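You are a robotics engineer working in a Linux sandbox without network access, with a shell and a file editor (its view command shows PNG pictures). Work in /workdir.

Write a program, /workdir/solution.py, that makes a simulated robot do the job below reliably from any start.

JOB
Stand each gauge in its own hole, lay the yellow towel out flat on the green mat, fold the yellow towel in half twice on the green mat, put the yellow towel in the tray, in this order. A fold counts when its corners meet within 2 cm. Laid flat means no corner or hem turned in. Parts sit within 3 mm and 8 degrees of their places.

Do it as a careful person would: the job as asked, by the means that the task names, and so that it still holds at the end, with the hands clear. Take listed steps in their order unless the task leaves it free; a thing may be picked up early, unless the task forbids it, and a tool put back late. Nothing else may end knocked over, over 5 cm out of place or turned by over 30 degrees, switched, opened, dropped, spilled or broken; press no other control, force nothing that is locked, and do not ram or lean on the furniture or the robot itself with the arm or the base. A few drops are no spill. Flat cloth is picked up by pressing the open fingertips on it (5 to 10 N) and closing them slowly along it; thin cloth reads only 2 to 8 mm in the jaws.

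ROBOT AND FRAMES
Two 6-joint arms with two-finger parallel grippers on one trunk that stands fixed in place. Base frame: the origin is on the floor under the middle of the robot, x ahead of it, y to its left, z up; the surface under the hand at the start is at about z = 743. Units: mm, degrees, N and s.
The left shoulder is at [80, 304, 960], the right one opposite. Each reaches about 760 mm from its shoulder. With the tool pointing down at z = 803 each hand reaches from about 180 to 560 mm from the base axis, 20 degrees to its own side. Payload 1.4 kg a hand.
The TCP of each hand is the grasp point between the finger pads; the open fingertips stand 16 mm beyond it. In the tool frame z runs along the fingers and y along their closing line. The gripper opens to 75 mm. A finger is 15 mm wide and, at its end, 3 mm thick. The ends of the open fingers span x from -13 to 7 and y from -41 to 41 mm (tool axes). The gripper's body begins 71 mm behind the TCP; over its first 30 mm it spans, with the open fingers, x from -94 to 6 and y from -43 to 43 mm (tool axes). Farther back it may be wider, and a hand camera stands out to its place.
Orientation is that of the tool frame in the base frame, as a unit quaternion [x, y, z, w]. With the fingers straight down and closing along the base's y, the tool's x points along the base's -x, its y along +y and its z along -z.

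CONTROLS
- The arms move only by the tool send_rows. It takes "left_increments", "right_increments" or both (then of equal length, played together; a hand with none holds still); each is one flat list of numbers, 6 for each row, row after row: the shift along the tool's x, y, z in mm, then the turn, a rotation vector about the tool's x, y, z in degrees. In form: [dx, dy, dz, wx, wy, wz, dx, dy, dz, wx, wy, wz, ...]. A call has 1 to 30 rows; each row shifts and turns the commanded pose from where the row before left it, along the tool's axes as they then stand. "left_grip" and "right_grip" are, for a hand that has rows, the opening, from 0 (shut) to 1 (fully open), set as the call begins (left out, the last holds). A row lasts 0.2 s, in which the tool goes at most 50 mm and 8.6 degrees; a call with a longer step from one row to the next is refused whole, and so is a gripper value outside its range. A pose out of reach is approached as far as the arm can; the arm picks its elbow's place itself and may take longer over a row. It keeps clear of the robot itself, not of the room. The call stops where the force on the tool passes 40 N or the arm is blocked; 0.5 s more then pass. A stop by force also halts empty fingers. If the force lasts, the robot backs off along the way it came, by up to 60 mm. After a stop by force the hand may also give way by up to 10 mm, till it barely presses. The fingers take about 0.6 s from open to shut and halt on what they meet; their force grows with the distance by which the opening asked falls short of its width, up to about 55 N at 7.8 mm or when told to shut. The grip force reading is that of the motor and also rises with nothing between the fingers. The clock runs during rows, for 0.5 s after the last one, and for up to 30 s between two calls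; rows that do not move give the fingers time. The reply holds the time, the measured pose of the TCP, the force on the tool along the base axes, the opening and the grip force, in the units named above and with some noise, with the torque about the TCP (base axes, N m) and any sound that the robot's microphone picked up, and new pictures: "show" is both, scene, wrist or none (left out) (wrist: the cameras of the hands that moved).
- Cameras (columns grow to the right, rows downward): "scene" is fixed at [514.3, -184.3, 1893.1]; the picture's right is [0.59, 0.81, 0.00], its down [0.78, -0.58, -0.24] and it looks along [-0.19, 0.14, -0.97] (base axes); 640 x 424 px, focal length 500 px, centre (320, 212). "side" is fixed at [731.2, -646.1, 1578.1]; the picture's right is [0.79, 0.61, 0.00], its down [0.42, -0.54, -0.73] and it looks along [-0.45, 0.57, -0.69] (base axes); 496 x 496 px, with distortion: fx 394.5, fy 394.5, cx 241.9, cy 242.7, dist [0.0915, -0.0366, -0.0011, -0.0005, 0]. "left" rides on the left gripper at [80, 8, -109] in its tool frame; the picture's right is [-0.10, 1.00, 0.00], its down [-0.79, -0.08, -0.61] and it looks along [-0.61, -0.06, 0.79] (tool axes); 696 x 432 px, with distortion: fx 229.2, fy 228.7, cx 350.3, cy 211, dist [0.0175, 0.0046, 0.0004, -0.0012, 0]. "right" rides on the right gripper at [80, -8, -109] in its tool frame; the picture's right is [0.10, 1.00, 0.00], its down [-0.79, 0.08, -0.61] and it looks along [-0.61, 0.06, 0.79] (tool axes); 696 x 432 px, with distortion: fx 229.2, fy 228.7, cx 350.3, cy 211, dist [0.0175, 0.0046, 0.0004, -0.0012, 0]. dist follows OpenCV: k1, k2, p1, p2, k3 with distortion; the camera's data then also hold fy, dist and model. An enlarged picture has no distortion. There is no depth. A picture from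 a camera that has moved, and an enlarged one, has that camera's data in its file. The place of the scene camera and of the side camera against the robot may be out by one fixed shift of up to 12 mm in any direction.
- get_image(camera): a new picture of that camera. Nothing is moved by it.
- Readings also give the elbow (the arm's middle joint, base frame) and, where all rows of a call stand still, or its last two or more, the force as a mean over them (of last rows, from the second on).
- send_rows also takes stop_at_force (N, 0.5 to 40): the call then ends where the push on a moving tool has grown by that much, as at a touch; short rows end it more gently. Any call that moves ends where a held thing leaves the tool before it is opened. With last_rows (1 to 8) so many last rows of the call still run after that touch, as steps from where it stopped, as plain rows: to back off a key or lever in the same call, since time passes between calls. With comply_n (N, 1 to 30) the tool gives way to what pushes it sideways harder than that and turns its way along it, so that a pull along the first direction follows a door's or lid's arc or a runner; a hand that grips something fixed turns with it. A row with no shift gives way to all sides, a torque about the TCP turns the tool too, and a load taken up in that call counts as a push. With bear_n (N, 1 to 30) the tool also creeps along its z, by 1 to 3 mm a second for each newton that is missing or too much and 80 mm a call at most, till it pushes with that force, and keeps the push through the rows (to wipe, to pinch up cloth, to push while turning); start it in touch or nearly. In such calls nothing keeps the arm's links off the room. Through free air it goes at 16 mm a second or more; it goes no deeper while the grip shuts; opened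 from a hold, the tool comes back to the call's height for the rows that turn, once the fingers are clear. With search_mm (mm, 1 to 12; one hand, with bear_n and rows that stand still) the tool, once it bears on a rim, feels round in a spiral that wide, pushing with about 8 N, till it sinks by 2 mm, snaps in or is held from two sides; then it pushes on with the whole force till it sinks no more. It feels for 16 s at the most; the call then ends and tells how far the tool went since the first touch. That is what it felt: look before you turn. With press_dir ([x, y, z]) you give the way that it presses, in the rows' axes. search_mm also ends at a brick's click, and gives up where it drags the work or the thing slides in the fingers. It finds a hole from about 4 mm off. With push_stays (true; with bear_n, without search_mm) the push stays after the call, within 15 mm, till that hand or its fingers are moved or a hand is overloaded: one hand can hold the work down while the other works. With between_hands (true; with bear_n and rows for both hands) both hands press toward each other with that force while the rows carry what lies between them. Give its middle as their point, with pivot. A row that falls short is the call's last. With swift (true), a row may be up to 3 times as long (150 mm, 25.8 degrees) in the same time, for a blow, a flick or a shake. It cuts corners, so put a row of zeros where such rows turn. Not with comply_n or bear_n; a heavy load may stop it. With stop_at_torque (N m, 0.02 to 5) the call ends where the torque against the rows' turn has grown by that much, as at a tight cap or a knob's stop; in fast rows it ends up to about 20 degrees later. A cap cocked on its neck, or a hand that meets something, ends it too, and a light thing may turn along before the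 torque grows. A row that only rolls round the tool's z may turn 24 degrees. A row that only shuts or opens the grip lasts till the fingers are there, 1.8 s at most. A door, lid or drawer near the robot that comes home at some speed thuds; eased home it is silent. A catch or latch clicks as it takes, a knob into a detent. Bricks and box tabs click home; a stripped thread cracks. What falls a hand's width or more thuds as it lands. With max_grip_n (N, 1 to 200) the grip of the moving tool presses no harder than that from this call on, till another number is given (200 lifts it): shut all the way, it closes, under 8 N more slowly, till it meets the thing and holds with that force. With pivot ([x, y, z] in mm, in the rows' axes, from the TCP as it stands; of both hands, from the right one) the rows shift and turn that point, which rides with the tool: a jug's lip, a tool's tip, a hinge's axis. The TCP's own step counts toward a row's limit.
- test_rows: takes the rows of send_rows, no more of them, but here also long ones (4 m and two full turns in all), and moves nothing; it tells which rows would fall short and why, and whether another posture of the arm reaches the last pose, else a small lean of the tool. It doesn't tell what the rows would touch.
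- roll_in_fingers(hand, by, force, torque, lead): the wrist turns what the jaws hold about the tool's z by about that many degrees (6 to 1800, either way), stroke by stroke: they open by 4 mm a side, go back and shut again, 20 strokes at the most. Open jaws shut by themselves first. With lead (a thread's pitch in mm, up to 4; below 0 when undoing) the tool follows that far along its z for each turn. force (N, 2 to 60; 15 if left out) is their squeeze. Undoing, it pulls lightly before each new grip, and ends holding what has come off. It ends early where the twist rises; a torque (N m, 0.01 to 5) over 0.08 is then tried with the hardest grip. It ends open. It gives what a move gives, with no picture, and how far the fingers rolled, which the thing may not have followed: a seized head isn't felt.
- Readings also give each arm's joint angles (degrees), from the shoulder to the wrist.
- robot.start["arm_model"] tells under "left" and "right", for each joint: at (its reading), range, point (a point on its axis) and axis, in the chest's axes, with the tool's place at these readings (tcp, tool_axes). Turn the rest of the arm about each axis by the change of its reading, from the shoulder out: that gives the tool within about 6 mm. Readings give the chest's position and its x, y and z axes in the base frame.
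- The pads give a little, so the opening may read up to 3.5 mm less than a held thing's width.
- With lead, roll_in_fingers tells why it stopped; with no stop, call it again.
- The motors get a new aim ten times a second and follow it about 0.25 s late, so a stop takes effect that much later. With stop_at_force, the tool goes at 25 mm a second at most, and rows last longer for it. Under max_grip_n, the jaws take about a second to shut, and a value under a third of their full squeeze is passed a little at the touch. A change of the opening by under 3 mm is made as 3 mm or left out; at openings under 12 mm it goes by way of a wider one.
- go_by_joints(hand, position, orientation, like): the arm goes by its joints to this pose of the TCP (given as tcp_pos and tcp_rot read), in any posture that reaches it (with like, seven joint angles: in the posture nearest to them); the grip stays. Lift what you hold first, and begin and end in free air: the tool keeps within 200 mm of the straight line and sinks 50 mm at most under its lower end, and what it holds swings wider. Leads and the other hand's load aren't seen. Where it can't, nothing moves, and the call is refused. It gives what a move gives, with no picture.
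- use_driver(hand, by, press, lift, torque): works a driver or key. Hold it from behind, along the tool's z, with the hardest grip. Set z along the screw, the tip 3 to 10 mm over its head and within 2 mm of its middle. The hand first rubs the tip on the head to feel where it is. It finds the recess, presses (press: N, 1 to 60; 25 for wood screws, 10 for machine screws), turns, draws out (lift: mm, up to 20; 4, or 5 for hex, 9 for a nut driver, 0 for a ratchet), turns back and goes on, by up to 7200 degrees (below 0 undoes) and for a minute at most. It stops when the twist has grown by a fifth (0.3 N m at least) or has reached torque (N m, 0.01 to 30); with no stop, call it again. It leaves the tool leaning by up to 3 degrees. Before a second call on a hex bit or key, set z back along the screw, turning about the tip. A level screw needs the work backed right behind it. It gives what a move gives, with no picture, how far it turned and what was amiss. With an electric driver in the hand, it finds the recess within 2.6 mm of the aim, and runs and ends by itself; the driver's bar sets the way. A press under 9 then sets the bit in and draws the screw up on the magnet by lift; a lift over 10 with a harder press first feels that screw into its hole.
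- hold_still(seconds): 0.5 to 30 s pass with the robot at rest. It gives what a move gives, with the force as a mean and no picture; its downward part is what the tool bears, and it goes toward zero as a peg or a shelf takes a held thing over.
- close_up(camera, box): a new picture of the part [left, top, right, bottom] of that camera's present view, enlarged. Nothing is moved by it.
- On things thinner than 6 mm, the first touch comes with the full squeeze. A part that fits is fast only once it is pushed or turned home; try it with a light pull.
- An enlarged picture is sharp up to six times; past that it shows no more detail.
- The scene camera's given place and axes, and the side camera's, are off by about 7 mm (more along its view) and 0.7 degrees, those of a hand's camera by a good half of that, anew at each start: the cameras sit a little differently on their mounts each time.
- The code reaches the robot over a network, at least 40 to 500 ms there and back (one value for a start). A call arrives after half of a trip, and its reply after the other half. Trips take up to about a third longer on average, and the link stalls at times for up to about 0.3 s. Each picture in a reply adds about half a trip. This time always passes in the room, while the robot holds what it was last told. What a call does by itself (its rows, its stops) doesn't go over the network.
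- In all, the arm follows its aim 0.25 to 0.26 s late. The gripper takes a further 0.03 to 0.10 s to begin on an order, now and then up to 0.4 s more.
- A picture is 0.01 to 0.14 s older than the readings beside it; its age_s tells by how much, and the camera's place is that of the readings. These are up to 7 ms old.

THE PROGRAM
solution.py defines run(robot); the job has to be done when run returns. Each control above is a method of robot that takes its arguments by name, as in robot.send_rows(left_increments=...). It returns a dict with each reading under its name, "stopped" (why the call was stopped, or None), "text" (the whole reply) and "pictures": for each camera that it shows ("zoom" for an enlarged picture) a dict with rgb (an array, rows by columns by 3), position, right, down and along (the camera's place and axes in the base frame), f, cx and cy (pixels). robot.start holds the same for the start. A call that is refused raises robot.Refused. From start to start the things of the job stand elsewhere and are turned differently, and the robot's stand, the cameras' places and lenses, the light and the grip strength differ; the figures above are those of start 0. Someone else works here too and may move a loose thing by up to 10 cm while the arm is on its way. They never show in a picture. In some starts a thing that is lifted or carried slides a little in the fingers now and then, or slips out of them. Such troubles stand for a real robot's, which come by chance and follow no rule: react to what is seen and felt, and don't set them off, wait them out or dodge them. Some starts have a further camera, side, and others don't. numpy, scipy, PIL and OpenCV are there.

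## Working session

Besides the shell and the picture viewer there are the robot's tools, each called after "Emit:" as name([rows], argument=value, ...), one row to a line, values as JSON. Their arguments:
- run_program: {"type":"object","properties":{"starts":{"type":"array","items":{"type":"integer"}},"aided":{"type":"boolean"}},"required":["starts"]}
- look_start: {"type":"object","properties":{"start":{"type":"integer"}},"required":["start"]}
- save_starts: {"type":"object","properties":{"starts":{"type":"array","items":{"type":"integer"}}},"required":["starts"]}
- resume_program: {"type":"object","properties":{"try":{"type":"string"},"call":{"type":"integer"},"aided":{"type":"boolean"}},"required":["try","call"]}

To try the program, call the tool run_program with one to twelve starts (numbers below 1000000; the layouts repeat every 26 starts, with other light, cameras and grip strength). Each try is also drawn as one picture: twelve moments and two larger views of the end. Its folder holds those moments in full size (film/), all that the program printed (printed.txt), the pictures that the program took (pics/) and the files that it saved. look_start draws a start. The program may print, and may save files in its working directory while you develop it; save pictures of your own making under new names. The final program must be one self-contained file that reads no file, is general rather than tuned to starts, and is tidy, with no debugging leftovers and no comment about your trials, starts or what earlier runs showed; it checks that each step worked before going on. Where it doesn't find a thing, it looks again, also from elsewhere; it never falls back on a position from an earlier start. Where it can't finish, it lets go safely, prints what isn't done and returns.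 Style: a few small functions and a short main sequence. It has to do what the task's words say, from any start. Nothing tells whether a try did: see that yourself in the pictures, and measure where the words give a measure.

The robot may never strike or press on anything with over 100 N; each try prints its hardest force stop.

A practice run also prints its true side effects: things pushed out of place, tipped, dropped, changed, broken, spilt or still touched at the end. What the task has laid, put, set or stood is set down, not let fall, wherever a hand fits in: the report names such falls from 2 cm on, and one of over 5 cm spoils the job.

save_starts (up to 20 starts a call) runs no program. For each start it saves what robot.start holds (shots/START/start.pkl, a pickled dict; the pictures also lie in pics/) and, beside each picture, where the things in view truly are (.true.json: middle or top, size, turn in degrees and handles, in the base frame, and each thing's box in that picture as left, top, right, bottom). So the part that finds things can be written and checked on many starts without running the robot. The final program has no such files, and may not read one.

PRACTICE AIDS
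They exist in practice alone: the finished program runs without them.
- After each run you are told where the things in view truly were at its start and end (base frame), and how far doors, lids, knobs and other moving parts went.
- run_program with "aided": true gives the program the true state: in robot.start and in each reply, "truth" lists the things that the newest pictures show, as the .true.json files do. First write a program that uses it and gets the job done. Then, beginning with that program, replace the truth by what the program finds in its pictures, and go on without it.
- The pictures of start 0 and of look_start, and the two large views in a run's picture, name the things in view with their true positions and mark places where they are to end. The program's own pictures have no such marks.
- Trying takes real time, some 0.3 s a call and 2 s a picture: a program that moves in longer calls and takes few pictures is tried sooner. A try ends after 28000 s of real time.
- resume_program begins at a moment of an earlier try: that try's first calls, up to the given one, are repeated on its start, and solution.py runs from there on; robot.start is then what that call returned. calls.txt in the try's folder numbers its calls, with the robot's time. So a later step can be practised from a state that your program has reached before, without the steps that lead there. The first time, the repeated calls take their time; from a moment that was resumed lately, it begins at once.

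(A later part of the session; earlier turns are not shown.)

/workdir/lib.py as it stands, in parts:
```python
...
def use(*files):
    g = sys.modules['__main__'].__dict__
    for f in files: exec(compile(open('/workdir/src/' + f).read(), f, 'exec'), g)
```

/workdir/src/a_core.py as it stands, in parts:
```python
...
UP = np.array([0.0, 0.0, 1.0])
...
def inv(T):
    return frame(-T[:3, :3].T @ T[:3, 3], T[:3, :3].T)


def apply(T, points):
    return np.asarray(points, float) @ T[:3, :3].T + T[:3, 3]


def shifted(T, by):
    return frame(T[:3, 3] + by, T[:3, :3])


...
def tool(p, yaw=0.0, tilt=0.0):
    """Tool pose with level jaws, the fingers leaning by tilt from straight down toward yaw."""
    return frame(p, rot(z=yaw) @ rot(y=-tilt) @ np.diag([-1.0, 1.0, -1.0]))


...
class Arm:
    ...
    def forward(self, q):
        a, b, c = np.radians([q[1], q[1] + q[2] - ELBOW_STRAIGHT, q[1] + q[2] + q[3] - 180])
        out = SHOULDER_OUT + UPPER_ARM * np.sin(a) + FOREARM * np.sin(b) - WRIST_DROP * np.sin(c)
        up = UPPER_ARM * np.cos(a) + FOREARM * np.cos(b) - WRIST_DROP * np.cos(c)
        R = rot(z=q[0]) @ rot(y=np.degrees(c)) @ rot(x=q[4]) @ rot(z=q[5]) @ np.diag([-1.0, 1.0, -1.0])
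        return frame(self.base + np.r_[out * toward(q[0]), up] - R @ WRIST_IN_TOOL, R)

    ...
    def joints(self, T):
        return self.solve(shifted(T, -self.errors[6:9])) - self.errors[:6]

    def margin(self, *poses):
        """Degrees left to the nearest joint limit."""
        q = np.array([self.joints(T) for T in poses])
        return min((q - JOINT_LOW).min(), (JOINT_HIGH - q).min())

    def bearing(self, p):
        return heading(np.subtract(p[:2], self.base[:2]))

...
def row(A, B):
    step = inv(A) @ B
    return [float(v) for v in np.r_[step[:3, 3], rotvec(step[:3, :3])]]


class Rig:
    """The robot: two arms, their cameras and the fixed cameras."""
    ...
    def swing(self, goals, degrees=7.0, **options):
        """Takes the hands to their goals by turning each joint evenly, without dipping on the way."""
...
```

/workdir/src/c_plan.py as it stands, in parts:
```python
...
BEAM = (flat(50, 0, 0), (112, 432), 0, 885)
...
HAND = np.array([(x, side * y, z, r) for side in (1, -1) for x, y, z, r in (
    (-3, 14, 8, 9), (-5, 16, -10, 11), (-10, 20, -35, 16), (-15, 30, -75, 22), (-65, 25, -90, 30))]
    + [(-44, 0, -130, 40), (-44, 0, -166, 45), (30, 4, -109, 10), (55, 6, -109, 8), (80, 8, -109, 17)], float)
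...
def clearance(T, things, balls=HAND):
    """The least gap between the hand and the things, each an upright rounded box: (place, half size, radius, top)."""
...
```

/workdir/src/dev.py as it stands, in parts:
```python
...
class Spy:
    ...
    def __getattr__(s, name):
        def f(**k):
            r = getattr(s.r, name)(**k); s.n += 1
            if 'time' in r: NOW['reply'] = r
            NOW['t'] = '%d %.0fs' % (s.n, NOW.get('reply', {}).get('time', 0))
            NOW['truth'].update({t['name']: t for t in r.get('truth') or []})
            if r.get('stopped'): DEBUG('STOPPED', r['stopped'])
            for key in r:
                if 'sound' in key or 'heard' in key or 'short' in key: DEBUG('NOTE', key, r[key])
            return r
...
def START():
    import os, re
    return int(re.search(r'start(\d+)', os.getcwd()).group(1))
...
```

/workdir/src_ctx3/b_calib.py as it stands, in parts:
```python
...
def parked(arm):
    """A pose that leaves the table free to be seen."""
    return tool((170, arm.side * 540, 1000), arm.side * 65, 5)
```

```bash
cd /workdir; cat > t24.py <<'EOF'
from lib import *
use('a_core.py','c_plan.py','d_see.py','dev.py','y0.py')
for s,a,b in ((1,9,17),(11,11,45)):
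    M=[m for m in pickle.load(open('runs/021_start%d/moves.pkl'%s,'rb')) if m[0]=='left']
    for m in M[a:b]: print('%2d'%len(m[1]),m[1][-1],'err',m[2]-m[1][-1],m[4],'lead',m[5]-m[2],''.join('+' if x>0 else '-' for x in m[6]))
    print()
EOF
python3 t24.py
```

```text
 3 [  7.6   6.  152.2   0.5 -32.1 -56.2] err [-0.1 -0.3 -0.1  0.2  0.3  0.1] [0.6 0.6 1. ] lead [-0.2 -0.8  0.6  0.5  0.7  0.7] --+-++
12 [-1.  41.7 78.1 20.   3.1  0.2] err [-0.   0.3  1.5  1.3 -0.1  0.1] [-12.6  -0.2 -14.4] lead [-0.4  1.4 -2.6 -2.4  1.   0.7] -+--++
 4 [-1.3 49.  69.2 28.9  3.5  0.3] err [-0.1  0.5  0.9  0.5  0.1  0.1] [ -7.5  -0.4 -10.3] lead [-0.3  1.2 -2.2  0.7  0.9 -0.6] -+-+++
 4 [-1.3 50.2 70.  26.9  3.6  0.2] err [ 0.1  0.3 -0.4  1.4  0.2 -0.1] [-4.1  1.3 -2.5] lead [ 0.1  1.  -1.6 -2.7  0.7 -0.6] -+--++
 3 [-1.1 50.1 70.2 26.7  3.5  0.1] err [ 0.1  0.1  0.4  0.7 -0.2  0.1] [-4.8  0.4 -4.1] lead [ 0.3 -2.1  0.3 -2.5 -0.9 -0.7] --+---
 3 [-0.9 50.1 69.9 27.   3.3 -0. ] err [-0.   0.2  0.3  0.2 -0.2 -0.2] [-2.6 -0.6 -3.4] lead [ 0.4 -2.3 -1.8 -2.7 -0.7 -0.5] ------
 3 [-0.9 50.  70.  26.8  3.2 -0. ] err [ 0.2  0.1 -0.  -0.1 -0.1 -0.1] [ 0.4  1.5 -0.5] lead [ 0.2 -2.4 -1.7 -2.5  0.5  0.5] ----+-
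 6 [ 13.2  27.8 102.3   9.7   3.1   0.2] err [-0.1 -0.  -0.  -0.4  0.1  0.1] [1.5 0.1 1.1] lead [ 0.5 -1.8  0.6 -1.5 -0.8  0.6] +-+--+

 3 [-3.2 62.7 59.3 22.3 -1.4 -0.9] err [ 0.  -0.2  0.6 -0.5  0.1 -0. ] [-0.6  0.5 -0.5] lead [ 0.3  1.8 -1.6  1.4 -0.4 -0.8] ++-+--
 3 [-3.3 63.9 57.2 23.2 -1.4 -0.9] err [-0.   0.   0.2 -0.3 -0.  -0.1] [ 0.1 -0.6 -0.8] lead [-0.   1.8 -1.5  1.6 -0.4 -0.6] ++-+--
 9 [-4.  31.4 95.1 17.8 -1.2 -0.6] err [-0.2  0.8 -0.1  1.2  0.5  0.3] [-5.5 -0.  -8.4] lead [-0.3 -2.6  1.  -2.6  0.5  0.5] --+---
 4 [-4.  38.8 87.9 25.4 -1.  -0.7] err [0.2 0.5 0.3 0.6 0.1 0.2] [-5.1  2.3 -6.2] lead [ 0.1  0.9 -1.5  0.5 -0.1 -0.2] -+-+--
 4 [-3.7 40.6 87.9 23.9 -1.  -1. ] err [-0.1  0.1  0.1  0.3  0.3  0.5] [-1.8 -0.2 -1.6] lead [ 0.4  1.  -1.4 -1.8 -0.4 -0.8] ++----
 8 [ -9.   -0.7 135.   20.   -1.4  -1.3] err [ 0.1 -0.4 -0.1  0.1  0.1 -0.1] [0.8 0.6 2.2] lead [-0.5 -0.9  1.   0.9 -0.6 -0.6] --++--
 6 [ -9.   11.7 143.2  -0.5  -1.4  -1.3] err [ 0.2 -0.4  0.1 -0.4 -0.2 -0.3] [2.3 0.3 2. ] lead [-0.7  1.   0.8 -1.1 -0.3  0.4] -++---
 3 [ -9.   12.2 143.   -0.9  -1.4  -1.3] err [-0.1 -0.  -0.6  0.1  0.1 -0. ] [ 4.4 -1.   2.5] lead [-0.6  0.9 -0.6 -1.2 -0.1  0.4] -+----
 3 [ -9.   12.3 142.8  -0.9  -1.4  -1.2] err [-0.1  0.1 -0.2 -0.   0.1 -0.1] [ 1.4 -0.2  0.2] lead [-0.1  0.8  1.1 -1.2  0.   0.6] -++---
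10 [ 7.3 38.5 79.2 36.6 -0.8 -0.3] err [ 0.2  0.6  0.6  0.8  0.4 -0.1] [-7.9  2.  -9. ] lead [ 0.3  0.8 -1.8  0.2  0.7  1. ] ++-+++
 4 [ 7.3 46.2 71.9 43.4 -0.5 -0.4] err [-0.1  0.6  0.2  0.2 -0.1 -0.1] [-3.  -1.1 -5.6] lead [-0.4  0.8 -1.5  0.6  0.   0.2] -+-+++
 4 [ 7.  47.6 72.3 41.7 -0.6 -0.1] err [ 0.2  0.3  0.   0.5 -0.1 -0.2] [-3.1  1.4 -2.6] lead [-0.7  0.6  0.9 -1.9  0.4  1.2] -++-++
 6 [14.7 52.4 57.3 44.6 -0.7 -0. ] err [-0.  -0.3  0.3 -0.5  0.3  0.4] [1.2 0.9 2.1] lead [ 0.4  1.7 -1.6  1.4 -0.8 -0.6] ++-+--
 6 [15.2 56.9 65.9 31.5 -1.  -0.5] err [-0.1 -0.1 -0.3 -0.  -0.   0.2] [ 2.2 -0.5  2.4] lead [ 0.5  1.5  1.2 -1.4 -0.7 -0.8] +++---
 3 [15.2 57.  65.9 31.5 -1.  -0.5] err [ 0.1 -0.2  0.4 -0.6 -0.1  0. ] [0.7 0.9 0.9] lead [ 0.4  1.6  0.8 -0.9 -0.6 -0.8] +++---
 6 [ 1.5 37.9 80.3 36.1 -1.  -0.5] err [ 0.1  1.  -0.   0.6  0.3 -0.5] [-4.1  2.2 -8.7] lead [-0.7 -2.9  1.  -2.   0.4 -0.1] --+---
 4 [ 1.4 45.6 72.9 43.1 -1.  -0.3] err [-0.   0.6 -0.1  0.4 -0.1  0.3] [-2.3 -0.8 -4.7] lead [-0.6  0.7 -1.2  0.5 -0.6  0.8] -+-+-+
 4 [ 1.5 47.4 72.9 41.7 -1.3 -0.2] err [0.2 0.2 0.2 0.7 0.  0.2] [-4.3  1.1 -2.8] lead [ 0.3  0.6  0.8 -2.2 -0.7 -0.4] -++---
 3 [ 1.9 47.2 73.2 41.6 -1.4 -0.6] err [-0.1  0.2  0.2 -0.3  0.1  0.5] [-0.2 -0.8 -2.6] lead [ 0.5 -2.4  0.6 -1.7 -0.8 -1. ] +-+---
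13 [ -1.3 -13.  144.2  31.9  20.9  43.4] err [ 0.8  1.8 -5.6  5.7 -0.3 -1.3] [ 6.2  3.1 15.5] lead [-1.2 -3.   6.4 -7.3  1.3  2.3] --+-++
 7 [ -0.8   1.4 153.7   7.9  20.7  42.9] err [-0.1 -2.  -4.1  7.9  0.  -0.4] [ 3.5 -0.1 17. ] lead [-1.   2.1  5.1 -9.6  1.3  1.9] -++-++
 5 [ -0.6   2.  153.6   7.3  20.6  42.7] err [-0.2 -1.6 -4.   8.2  0.1 -0.1] [ 0.3 -0.4 14.8] lead [ -1.    2.2   5.2 -10.1   1.1   1.9] -++-++
 4 [ -0.7   2.  153.6   7.2  20.7  42.8] err [-0.  -1.7 -3.   7.7 -0.   0. ] [-4.1 -0.1 12.1] lead [-0.4  2.7  4.5 -9.7 -0.4  1.9] -++-++
 5 [ -0.5   1.9 153.7   7.2  20.6  42.6] err [-0.2 -1.3 -3.3  7.9  0.2  0.2] [-4.3 -0.5 11.5] lead [ -0.6   2.7   4.9 -10.1  -0.    1.3] -++-++
 9 [-5.4 28.2 95.8 30.3 -1.1 -0.8] err [ 0.   3.5 -6.1  5.6 -0.4 -0.1] [ 5.  -1.4 -0.1] lead [-0.7 -1.9  4.8 -7.9 -0.3 -0.5] -+----
 6 [-6.7 41.6 76.9 50.   1.1 -0.5] err [ 0.1  3.7 -6.2  5.6 -0.5  0. ] [ 1.3 -1.  -1.3] lead [-0.8 -2.1  5.  -4.8  1.4  1.3] -+-+++
 5 [-6.3 43.  77.  48.5  0.4 -0.5] err [ 0.2  2.2 -6.5  5.7 -0.1  0.3] [ 6.2  0.4 11.5] lead [ 0.3 -4.4  8.1 -8.   0.4  1.1] +-+-++
 4 [-6.1 42.8 77.4 48.3  0.2 -0.7] err [ 0.   2.3 -5.7  4.8  0.1 -0.3] [5.2 0.3 7.1] lead [ 0.3 -4.9  7.4 -7.4 -0.  -0.2] +-+-+-
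 4 [-6.  42.8 77.4 48.3  0.2 -0.7] err [ 0.1  2.2 -5.3  4.5  0.1  0.2] [5.2 0.4 6.2] lead [ 0.2 -5.1  7.3 -7.2 -0.4  1.2] +-+-++
 3 [-6.  42.9 77.3 48.4  0.1 -0.7] err [-0.2  2.2 -5.3  4.4  0.1 -0.1] [ 4.9 -1.9  6.2] lead [-0.4 -5.4  7.3 -7.3 -0.5 -0.1] --+---
 5 [-6.7 41.4 77.2 49.9  1.1 -0.5] err [ 0.1  3.8 -6.8  5.8 -0.3 -0. ] [ 3.6 -0.1  0.6] lead [-0.8 -2.3  5.7 -5.1  1.5 -0. ] -+-++-
 4 [-6.3 43.1 77.  48.5  0.3 -0.5] err [ 0.1  1.9 -6.2  5.  -0.  -0.2] [ 7.9  0.2 12. ] lead [ 0.3 -4.8  8.3 -7.9 -0.5 -0. ] +-+---
 4 [-6.  43.  77.1 48.4  0.1 -0.7] err [ 0.   1.8 -5.1  4.2 -0.   0. ] [ 5.6 -0.4  8. ] lead [ 0.3 -5.2  7.4 -7.4 -0.5 -0.1] +-+---
 4 [-6.1 43.  77.2 48.2  0.2 -0.7] err [-0.1  1.8 -5.   3.8  0.1 -0.1] [ 6.9 -0.9  7.9] lead [-0.2 -5.4  7.4 -7.1  0.6  0. ] +-+---
```

```bash
cd /workdir; cat > src/z4.py <<'EOF'


def main(robot):
    rig = Rig(robot); L, R = rig.arms
    rng = np.random.default_rng(START())
    rig.swing({L: tool((330, 300, 960), 0, 10), R: parked(R)})
    D = []
    while len(D) < 260:
        p = np.array([rng.uniform(190, 330), rng.uniform(-50, 560), rng.uniform(760, 880)])
        T = tool(p, L.bearing(p) + rng.uniform(-110, 110), rng.uniform(-10, 55))
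        if L.margin(T, shifted(T, 120 * UP)) < 2 or not -5 < clearance(T, [BEAM]) : continue
        qs = [L.command + t * (L.joints(shifted(T, 120 * UP)) - L.command) for t in (0, 0.5, 1)] + [L.joints(T)]
        r = robot.test_rows(left_increments=sum([row(L.forward(a), L.forward(b)) for a, b in zip(qs, qs[1:])], []))
        D.append((T, qs[-1], r['text']))
    pickle.dump(D, open('tr.pkl', 'wb'))
EOF
./build.sh a_core.py b_calib.py c_plan.py d_see.py dev.py y0.py z4.py
```

```text
(no output)
```

Emit:
run_program(starts=[11], aided=true)

```text
start 11: the program ran to its end; ended at 90 s after 263 calls; force stops 0; side effects: none; picture: runs/022_start11/film.png
truly, at the start (base frame, mm): oak block middle [524.0, 312.0, 755.0], turned -88.0 degrees; sixteen millimetre gauge middle [284.0, 328.0, 771.0], turned -32.0 degrees; twenty millimetre gauge middle [440.0, 390.0, 771.0], turned 6.0 degrees; twenty-four millimetre gauge middle [329.0, 330.0, 771.0], turned 0.0 degrees; twenty-eight millimetre gauge middle [270.0, 435.0, 771.0], turned -152.0 degrees; thirty-two millimetre gauge middle [649.0, 260.0, 771.0], turned 96.0 degrees; thirty-six millimetre gauge middle [583.0, 442.0, 771.0], turned -82.0 degrees; forty millimetre gauge middle [353.0, 250.0, 771.0], turned 29.0 degrees; yellow towel middle [303.0, -206.0, 764.0], its own corners [[284.0, -252.0, 744.0], [342.0, -322.0, 784.0], [300.0, -280.0, 792.0], [248.0, -70.0, 744.0]], 23% lying open; green mat top [505.0, -50.0, 743.0], turned -90.0 degrees; tray top [420.0, -435.0, 744.0], turned -90.0 degrees
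truly, at the end (base frame, mm): oak block middle [524.0, 312.0, 755.0], turned -88.0 degrees; sixteen millimetre gauge middle [284.0, 328.0, 771.0], turned -32.0 degrees; twenty millimetre gauge middle [440.0, 390.0, 771.0], turned 6.0 degrees; twenty-four millimetre gauge middle [329.0, 330.0, 771.0], turned 0.0 degrees; twenty-eight millimetre gauge middle [270.0, 435.0, 771.0], turned -152.0 degrees; thirty-two millimetre gauge middle [649.0, 260.0, 771.0], turned 96.0 degrees; thirty-six millimetre gauge middle [583.0, 442.0, 771.0], turned -82.0 degrees; forty millimetre gauge middle [353.0, 250.0, 771.0], turned 29.0 degrees; yellow towel middle [303.0, -206.0, 764.0], its own corners [[284.0, -252.0, 744.0], [342.0, -322.0, 784.0], [300.0, -280.0, 792.0], [248.0, -70.0, 744.0]], 23% lying open; green mat top [505.0, -50.0, 743.0], turned -90.0 degrees; tray top [420.0, -435.0, 744.0], turned -90.0 degrees; tray middle [420.0, -435.0, 755.0], turned -90.0 degrees
s body; short by 5.0 mm and 0.0 degrees; no clear posture reaches the last pose from here; it does with the tool turned by [-10.0, 8.0, -7.0] degrees about the base axes)
[126 7s] NOTE left hand would fall short row 3 (row 3: the arm would meet the robot's body; short by 11.0 mm and 0.0 degrees; no clear posture reaches the last pose from here; it does with the tool turned by [-11.0, 10.0, 3.0] degrees about the base axes)
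[143 7s] NOTE left hand would fall short row 3 (row 3: the arm would meet the robot's body; short by 37.0 mm and 0.0 degrees; no clear posture reaches the last pose from here)
[166 7s] NOTE left hand would fall short row 3 (row 3: the arm would meet the robot's body; short by 101.0 mm and 0.0 degrees; no clear posture reaches the last pose from here; it does with the tool turned by [-12.0, -3.0, -8.0] degrees about the base axes)
[189 7s] NOTE left hand would fall short row 3 (row 3: the arm would meet the robot's body; short by 5.0 mm and 0.0 degrees; no clear posture reaches the last pose from here; it does with the tool turned by [9.0, 10.0, -7.0] degrees about the base axes)
[191 7s] NOTE left hand would fall short row 3 (row 3: the arm would meet the robot's body; short by 42.0 mm and 0.0 degrees; no clear posture reaches the last pose from here)
[224 7s] NOTE left hand would fall short row 3 (row 3: the arm would meet the robot's body; short by 64.0 mm and 0.0 degrees; no clear posture reaches the last pose from here; it does with the tool turned by [-9.0, 12.0, 0.0] degrees about the base axes)
[225 7s] NOTE left hand would fall short row 3 (row 3: the arm would meet the robot's body; short by 77.0 mm and 0.0 degrees; no clear posture reaches the last pose from here; it does with the tool turned by [1.0, 15.0, 3.0] degrees about the base axes)
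[229 7s] NOTE left hand would fall short row 3 (row 3: the arm would meet the robot's body; short by 26.0 mm and 0.0 degrees; no clear posture reaches the last pose from here)
[232 7s] NOTE left hand would fall short row 3 (row 3: the arm would meet the robot's body; short by 6.0 mm and 0.0 degrees; no clear posture reaches the last pose from here; it does with the tool turned by [2.0, 14.0, -4.0] degrees about the base axes)
[254 7s] NOTE left hand would fall short row 3 (row 3: the arm would meet the robot's body; short by 32.0 mm and 0.0 degrees; no clear posture reaches the last pose from here; it does with the tool turned by [-15.0, 4.0, 0.0] degrees about the base axes)
real 108 cpu 1
```

```bash
cd /workdir; sed -i "s/ or 'short' in key: DEBUG/: DEBUG/" src/dev.py; cat > t24.py <<'EOF'
from lib import *
use('a_core.py','c_plan.py','d_see.py','dev.py','y0.py')
D=pickle.load(open('runs/022_start11/tr.pkl','rb'))
bad=np.array(['short' in d[2] for d in D]); c=np.array([clearance(d[0],[BEAM]) for d in D])
def beam(T):
    centres=apply(T,HAND[:,:3]); place,half,radius,top=BEAM
    out=np.linalg.norm(np.maximum(np.abs(apply(inv(place),centres)[:,:2])-half,0),axis=1)
    g=np.hypot(out,np.maximum(centres[:,2]-top,0))-HAND[:,3]; return g.min(),g.argmin()
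b=np.array([beam(d[0]) for d in D])
for i in np.argsort(b[:,0]):
    if bad[i] or b[i,0]<12: print('BAD' if bad[i] else 'ok ',b[i],D[i][0][:3,3],D[i][1],D[i][2][36:95] if bad[i] else '')
EOF
python3 t24.py | cut -c1-170
```

```text
ok  [-4.4 14. ] [214.1 387.  870. ] [  5.8 -36.4 158.7  36.9  37.3  57.9] 
BAD [-3.9  4. ] [211.3 289.5 766.2] [ -1.8  -1.2 162.1  19.   12.9  89.4] ow 3: the arm would meet the robot's body; short by 77.0 mm
BAD [-3.7  7. ] [191.6  -2.1 834.4] [-65.9  17.6 117.8  34.9 -13.  -52.9] ow 3: the arm would meet the robot's body; short by 42.0 mm
ok  [-1.6 14. ] [231.4 179.6 845.8] [-47.1 -10.8 146.7  36.3  29.   74.2] 
BAD [-0.6  8. ] [207.  147.6 823. ] [-51.1   4.3 138.2  34.8  -1.7 -32.3] ow 3: the arm would meet the robot's body; short by 37.0 mm
ok  [-0.2 14. ] [265.  337.4 833.2] [ 11.8 -16.1 154.2  19.2  -4.6 -10.9] 
BAD [ 0.2 14. ] [297.3 216.1 808.7] [-43.8   4.6 155.1   3.2  51.1  68.3] ow 3: the arm would meet the robot's body; short by 59.0 mm
BAD [0.3 8. ] [193.4 461.9 816. ] [  69.1    4.6  143.4   40.2  -37.3 -103.3] ow 3: the arm would meet the robot's body; short by 41.0 mm
ok  [ 0.4 14. ] [247.3 346.6 768.2] [  7.4  17.6 141.   24.5   1.4 -24. ] 
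ok  [ 0.4 14. ] [218.7 -34.2 790. ] [-59.1  40.7  94.6  46.5  -1.8  44.1] 
BAD [0.9 8. ] [237.6 407.4 806.2] [  56.8    9.5  145.4   37.5  -45.7 -107.1] ow 3: the arm would meet the robot's body; short by 23.0 mm
BAD [1.1 7. ] [194.1 133.9 852.3] [-43.3 -10.  143.4  39.1 -23.8 -72.1] ow 3: the arm would meet the robot's body; short by 24.0 mm
ok  [ 1.2 14. ] [194.6 527.9 787.6] [ 61.9  19.7 128.9  27.2   1.6  21.7] 
BAD [ 1.5 14. ] [235.3 369.  852.4] [ 24.6 -35.2 161.1  23.1  -6.1 -10. ] ow 3: the arm would meet the robot's body; short by 101.0 m
BAD [2.6 8. ] [201.1  47.  803.5] [-60.6  30.2 110.   45.2  -0.1   1.4] ow 3: the arm would meet the robot's body; short by 71.0 mm
BAD [2.7 8. ] [195.4  20.3 826.6] [-63.2  17.3 120.4  32.6   5.4  28.7] ow 3: the arm would meet the robot's body; short by 24.0 mm
ok  [ 2.9 14. ] [213.6 393.7 817.9] [ 31.3 -10.8 152.8  29.  -11.7 -52.3] 
BAD [ 3.2 14. ] [273.4 165.2 798.2] [-31.3  -0.9 154.6  -1.6  -3.1  -5.9] ow 3: the arm would meet the robot's body; short by 5.0 mm 
BAD [3.3 8. ] [208.  254.6 832.2] [-34.  -17.5 154.9  42.7   0.4 -86.8] ow 3: the arm would meet the robot's body; short by 29.0 mm
ok  [ 3.5 14. ] [208.6 317.4 796.7] [ -0.2  -0.3 151.9  28.3  -0.1 -24.2] 
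BAD [3.7 6. ] [192.8  84.  869.4] [-57.8  -2.8 132.5  37.7 -10.4 -38.8] ow 3: the arm would meet the robot's body; short by 6.0 mm 
BAD [ 3.7 14. ] [317.3 121.3 792.5] [-48.5  13.3 150.1 -16.5  36.1  42.1] ow 3: the arm would meet the robot's body; short by 61.0 mm
BAD [5.6 8. ] [205.4 279.6 825.1] [ -9.3 -20.7 157.5  32.5  -6.8 -31.7] ow 3: the arm would meet the robot's body; short by 9.0 mm 
BAD [6.2 7. ] [204.2 220.5 841. ] [-34.7 -14.6 149.4  40.6  -6.5 -54.8] ow 3: the arm would meet the robot's body; short by 26.0 mm
ok  [ 6.7 14. ] [206.  162.8 846.7] [-53.2  -8.5 143.8  44.2  26.4  89. ] 
ok  [ 6.9 14. ] [241.1 491.3 871.5] [ 53.5 -18.5 150.9  12.4 -16.7 -22.2] 
ok  [ 7. 14.] [277.6 405.8 839.3] [ 20.3 -14.7 154.4  10.6  14.   23. ] 
BAD [ 7.3 14. ] [318.8  98.  822.3] [-48.6   8.8 140.8   0.7  30.9  42. ] ow 3: the arm would meet the robot's body; short by 15.0 mm
BAD [7.4 7. ] [201.7 105.3 842.3] [-55.8  -9.3 146.8  19.8   6.6  15.4] ow 3: the arm would meet the robot's body; short by 4.0 mm 
ok  [ 7.6 14. ] [286.4 364.6 781. ] [ 15.1   5.6 150.7   5.2   5.1  14.8] 
BAD [8.7 3. ] [191.6  -8.8 815.2] [-55.9  23.4 117.8  38.3  -7.1  93.4] ow 3: the arm would meet the robot's body; short by 61.0 mm
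ok  [9.3 3. ] [226.8 458.1 814.6] [ 33.8  -8.7 156.2   9.4  23.5  43. ] 
ok  [10.7 14. ] [244.9 258.5 836.3] [-23.2  -9.9 147.7  41.1  26.4  87.7] 
ok  [11.4  8. ] [207.  126.1 820.7] [-48.7   3.2 139.6  28.1   2.8  16.7] 
ok  [11.7 14. ] [309.2 303.5 832.7] [ 11.3 -15.7 161.9  -3.2 -22.6 -27.1] 
BAD [13.  3.] [222.3 264.  781.3] [  2.1   0.6 156.5  22.9   0.1  73.4] ow 3: the arm would meet the robot's body; short by 32.0 mm
BAD [14.6  8. ] [236.   17.1 766. ] [-56.3  20.5 140.7 -11.7  -6.4 -10.6] ow 3: the arm would meet the robot's body; short by 31.0 mm
BAD [16.6  2. ] [210.9 396.5 836.1] [ 36.4 -11.5 148.2  45.1  10.7  99.3] ow 3: the arm would meet the robot's body; short by 11.0 mm
BAD [20.7  7. ] [208.2  54.6 838.5] [-51.    9.3 128.4  37.7 -27.8 -80.3] ow 3: the arm would meet the robot's body; short by 5.0 mm 
BAD [22.8 14. ] [225.3 349.2 839.3] [ 16.7 -18.1 152.3  32.1   4.8  19.1] ow 3: the arm would meet the robot's body; short by 64.0 mm
```

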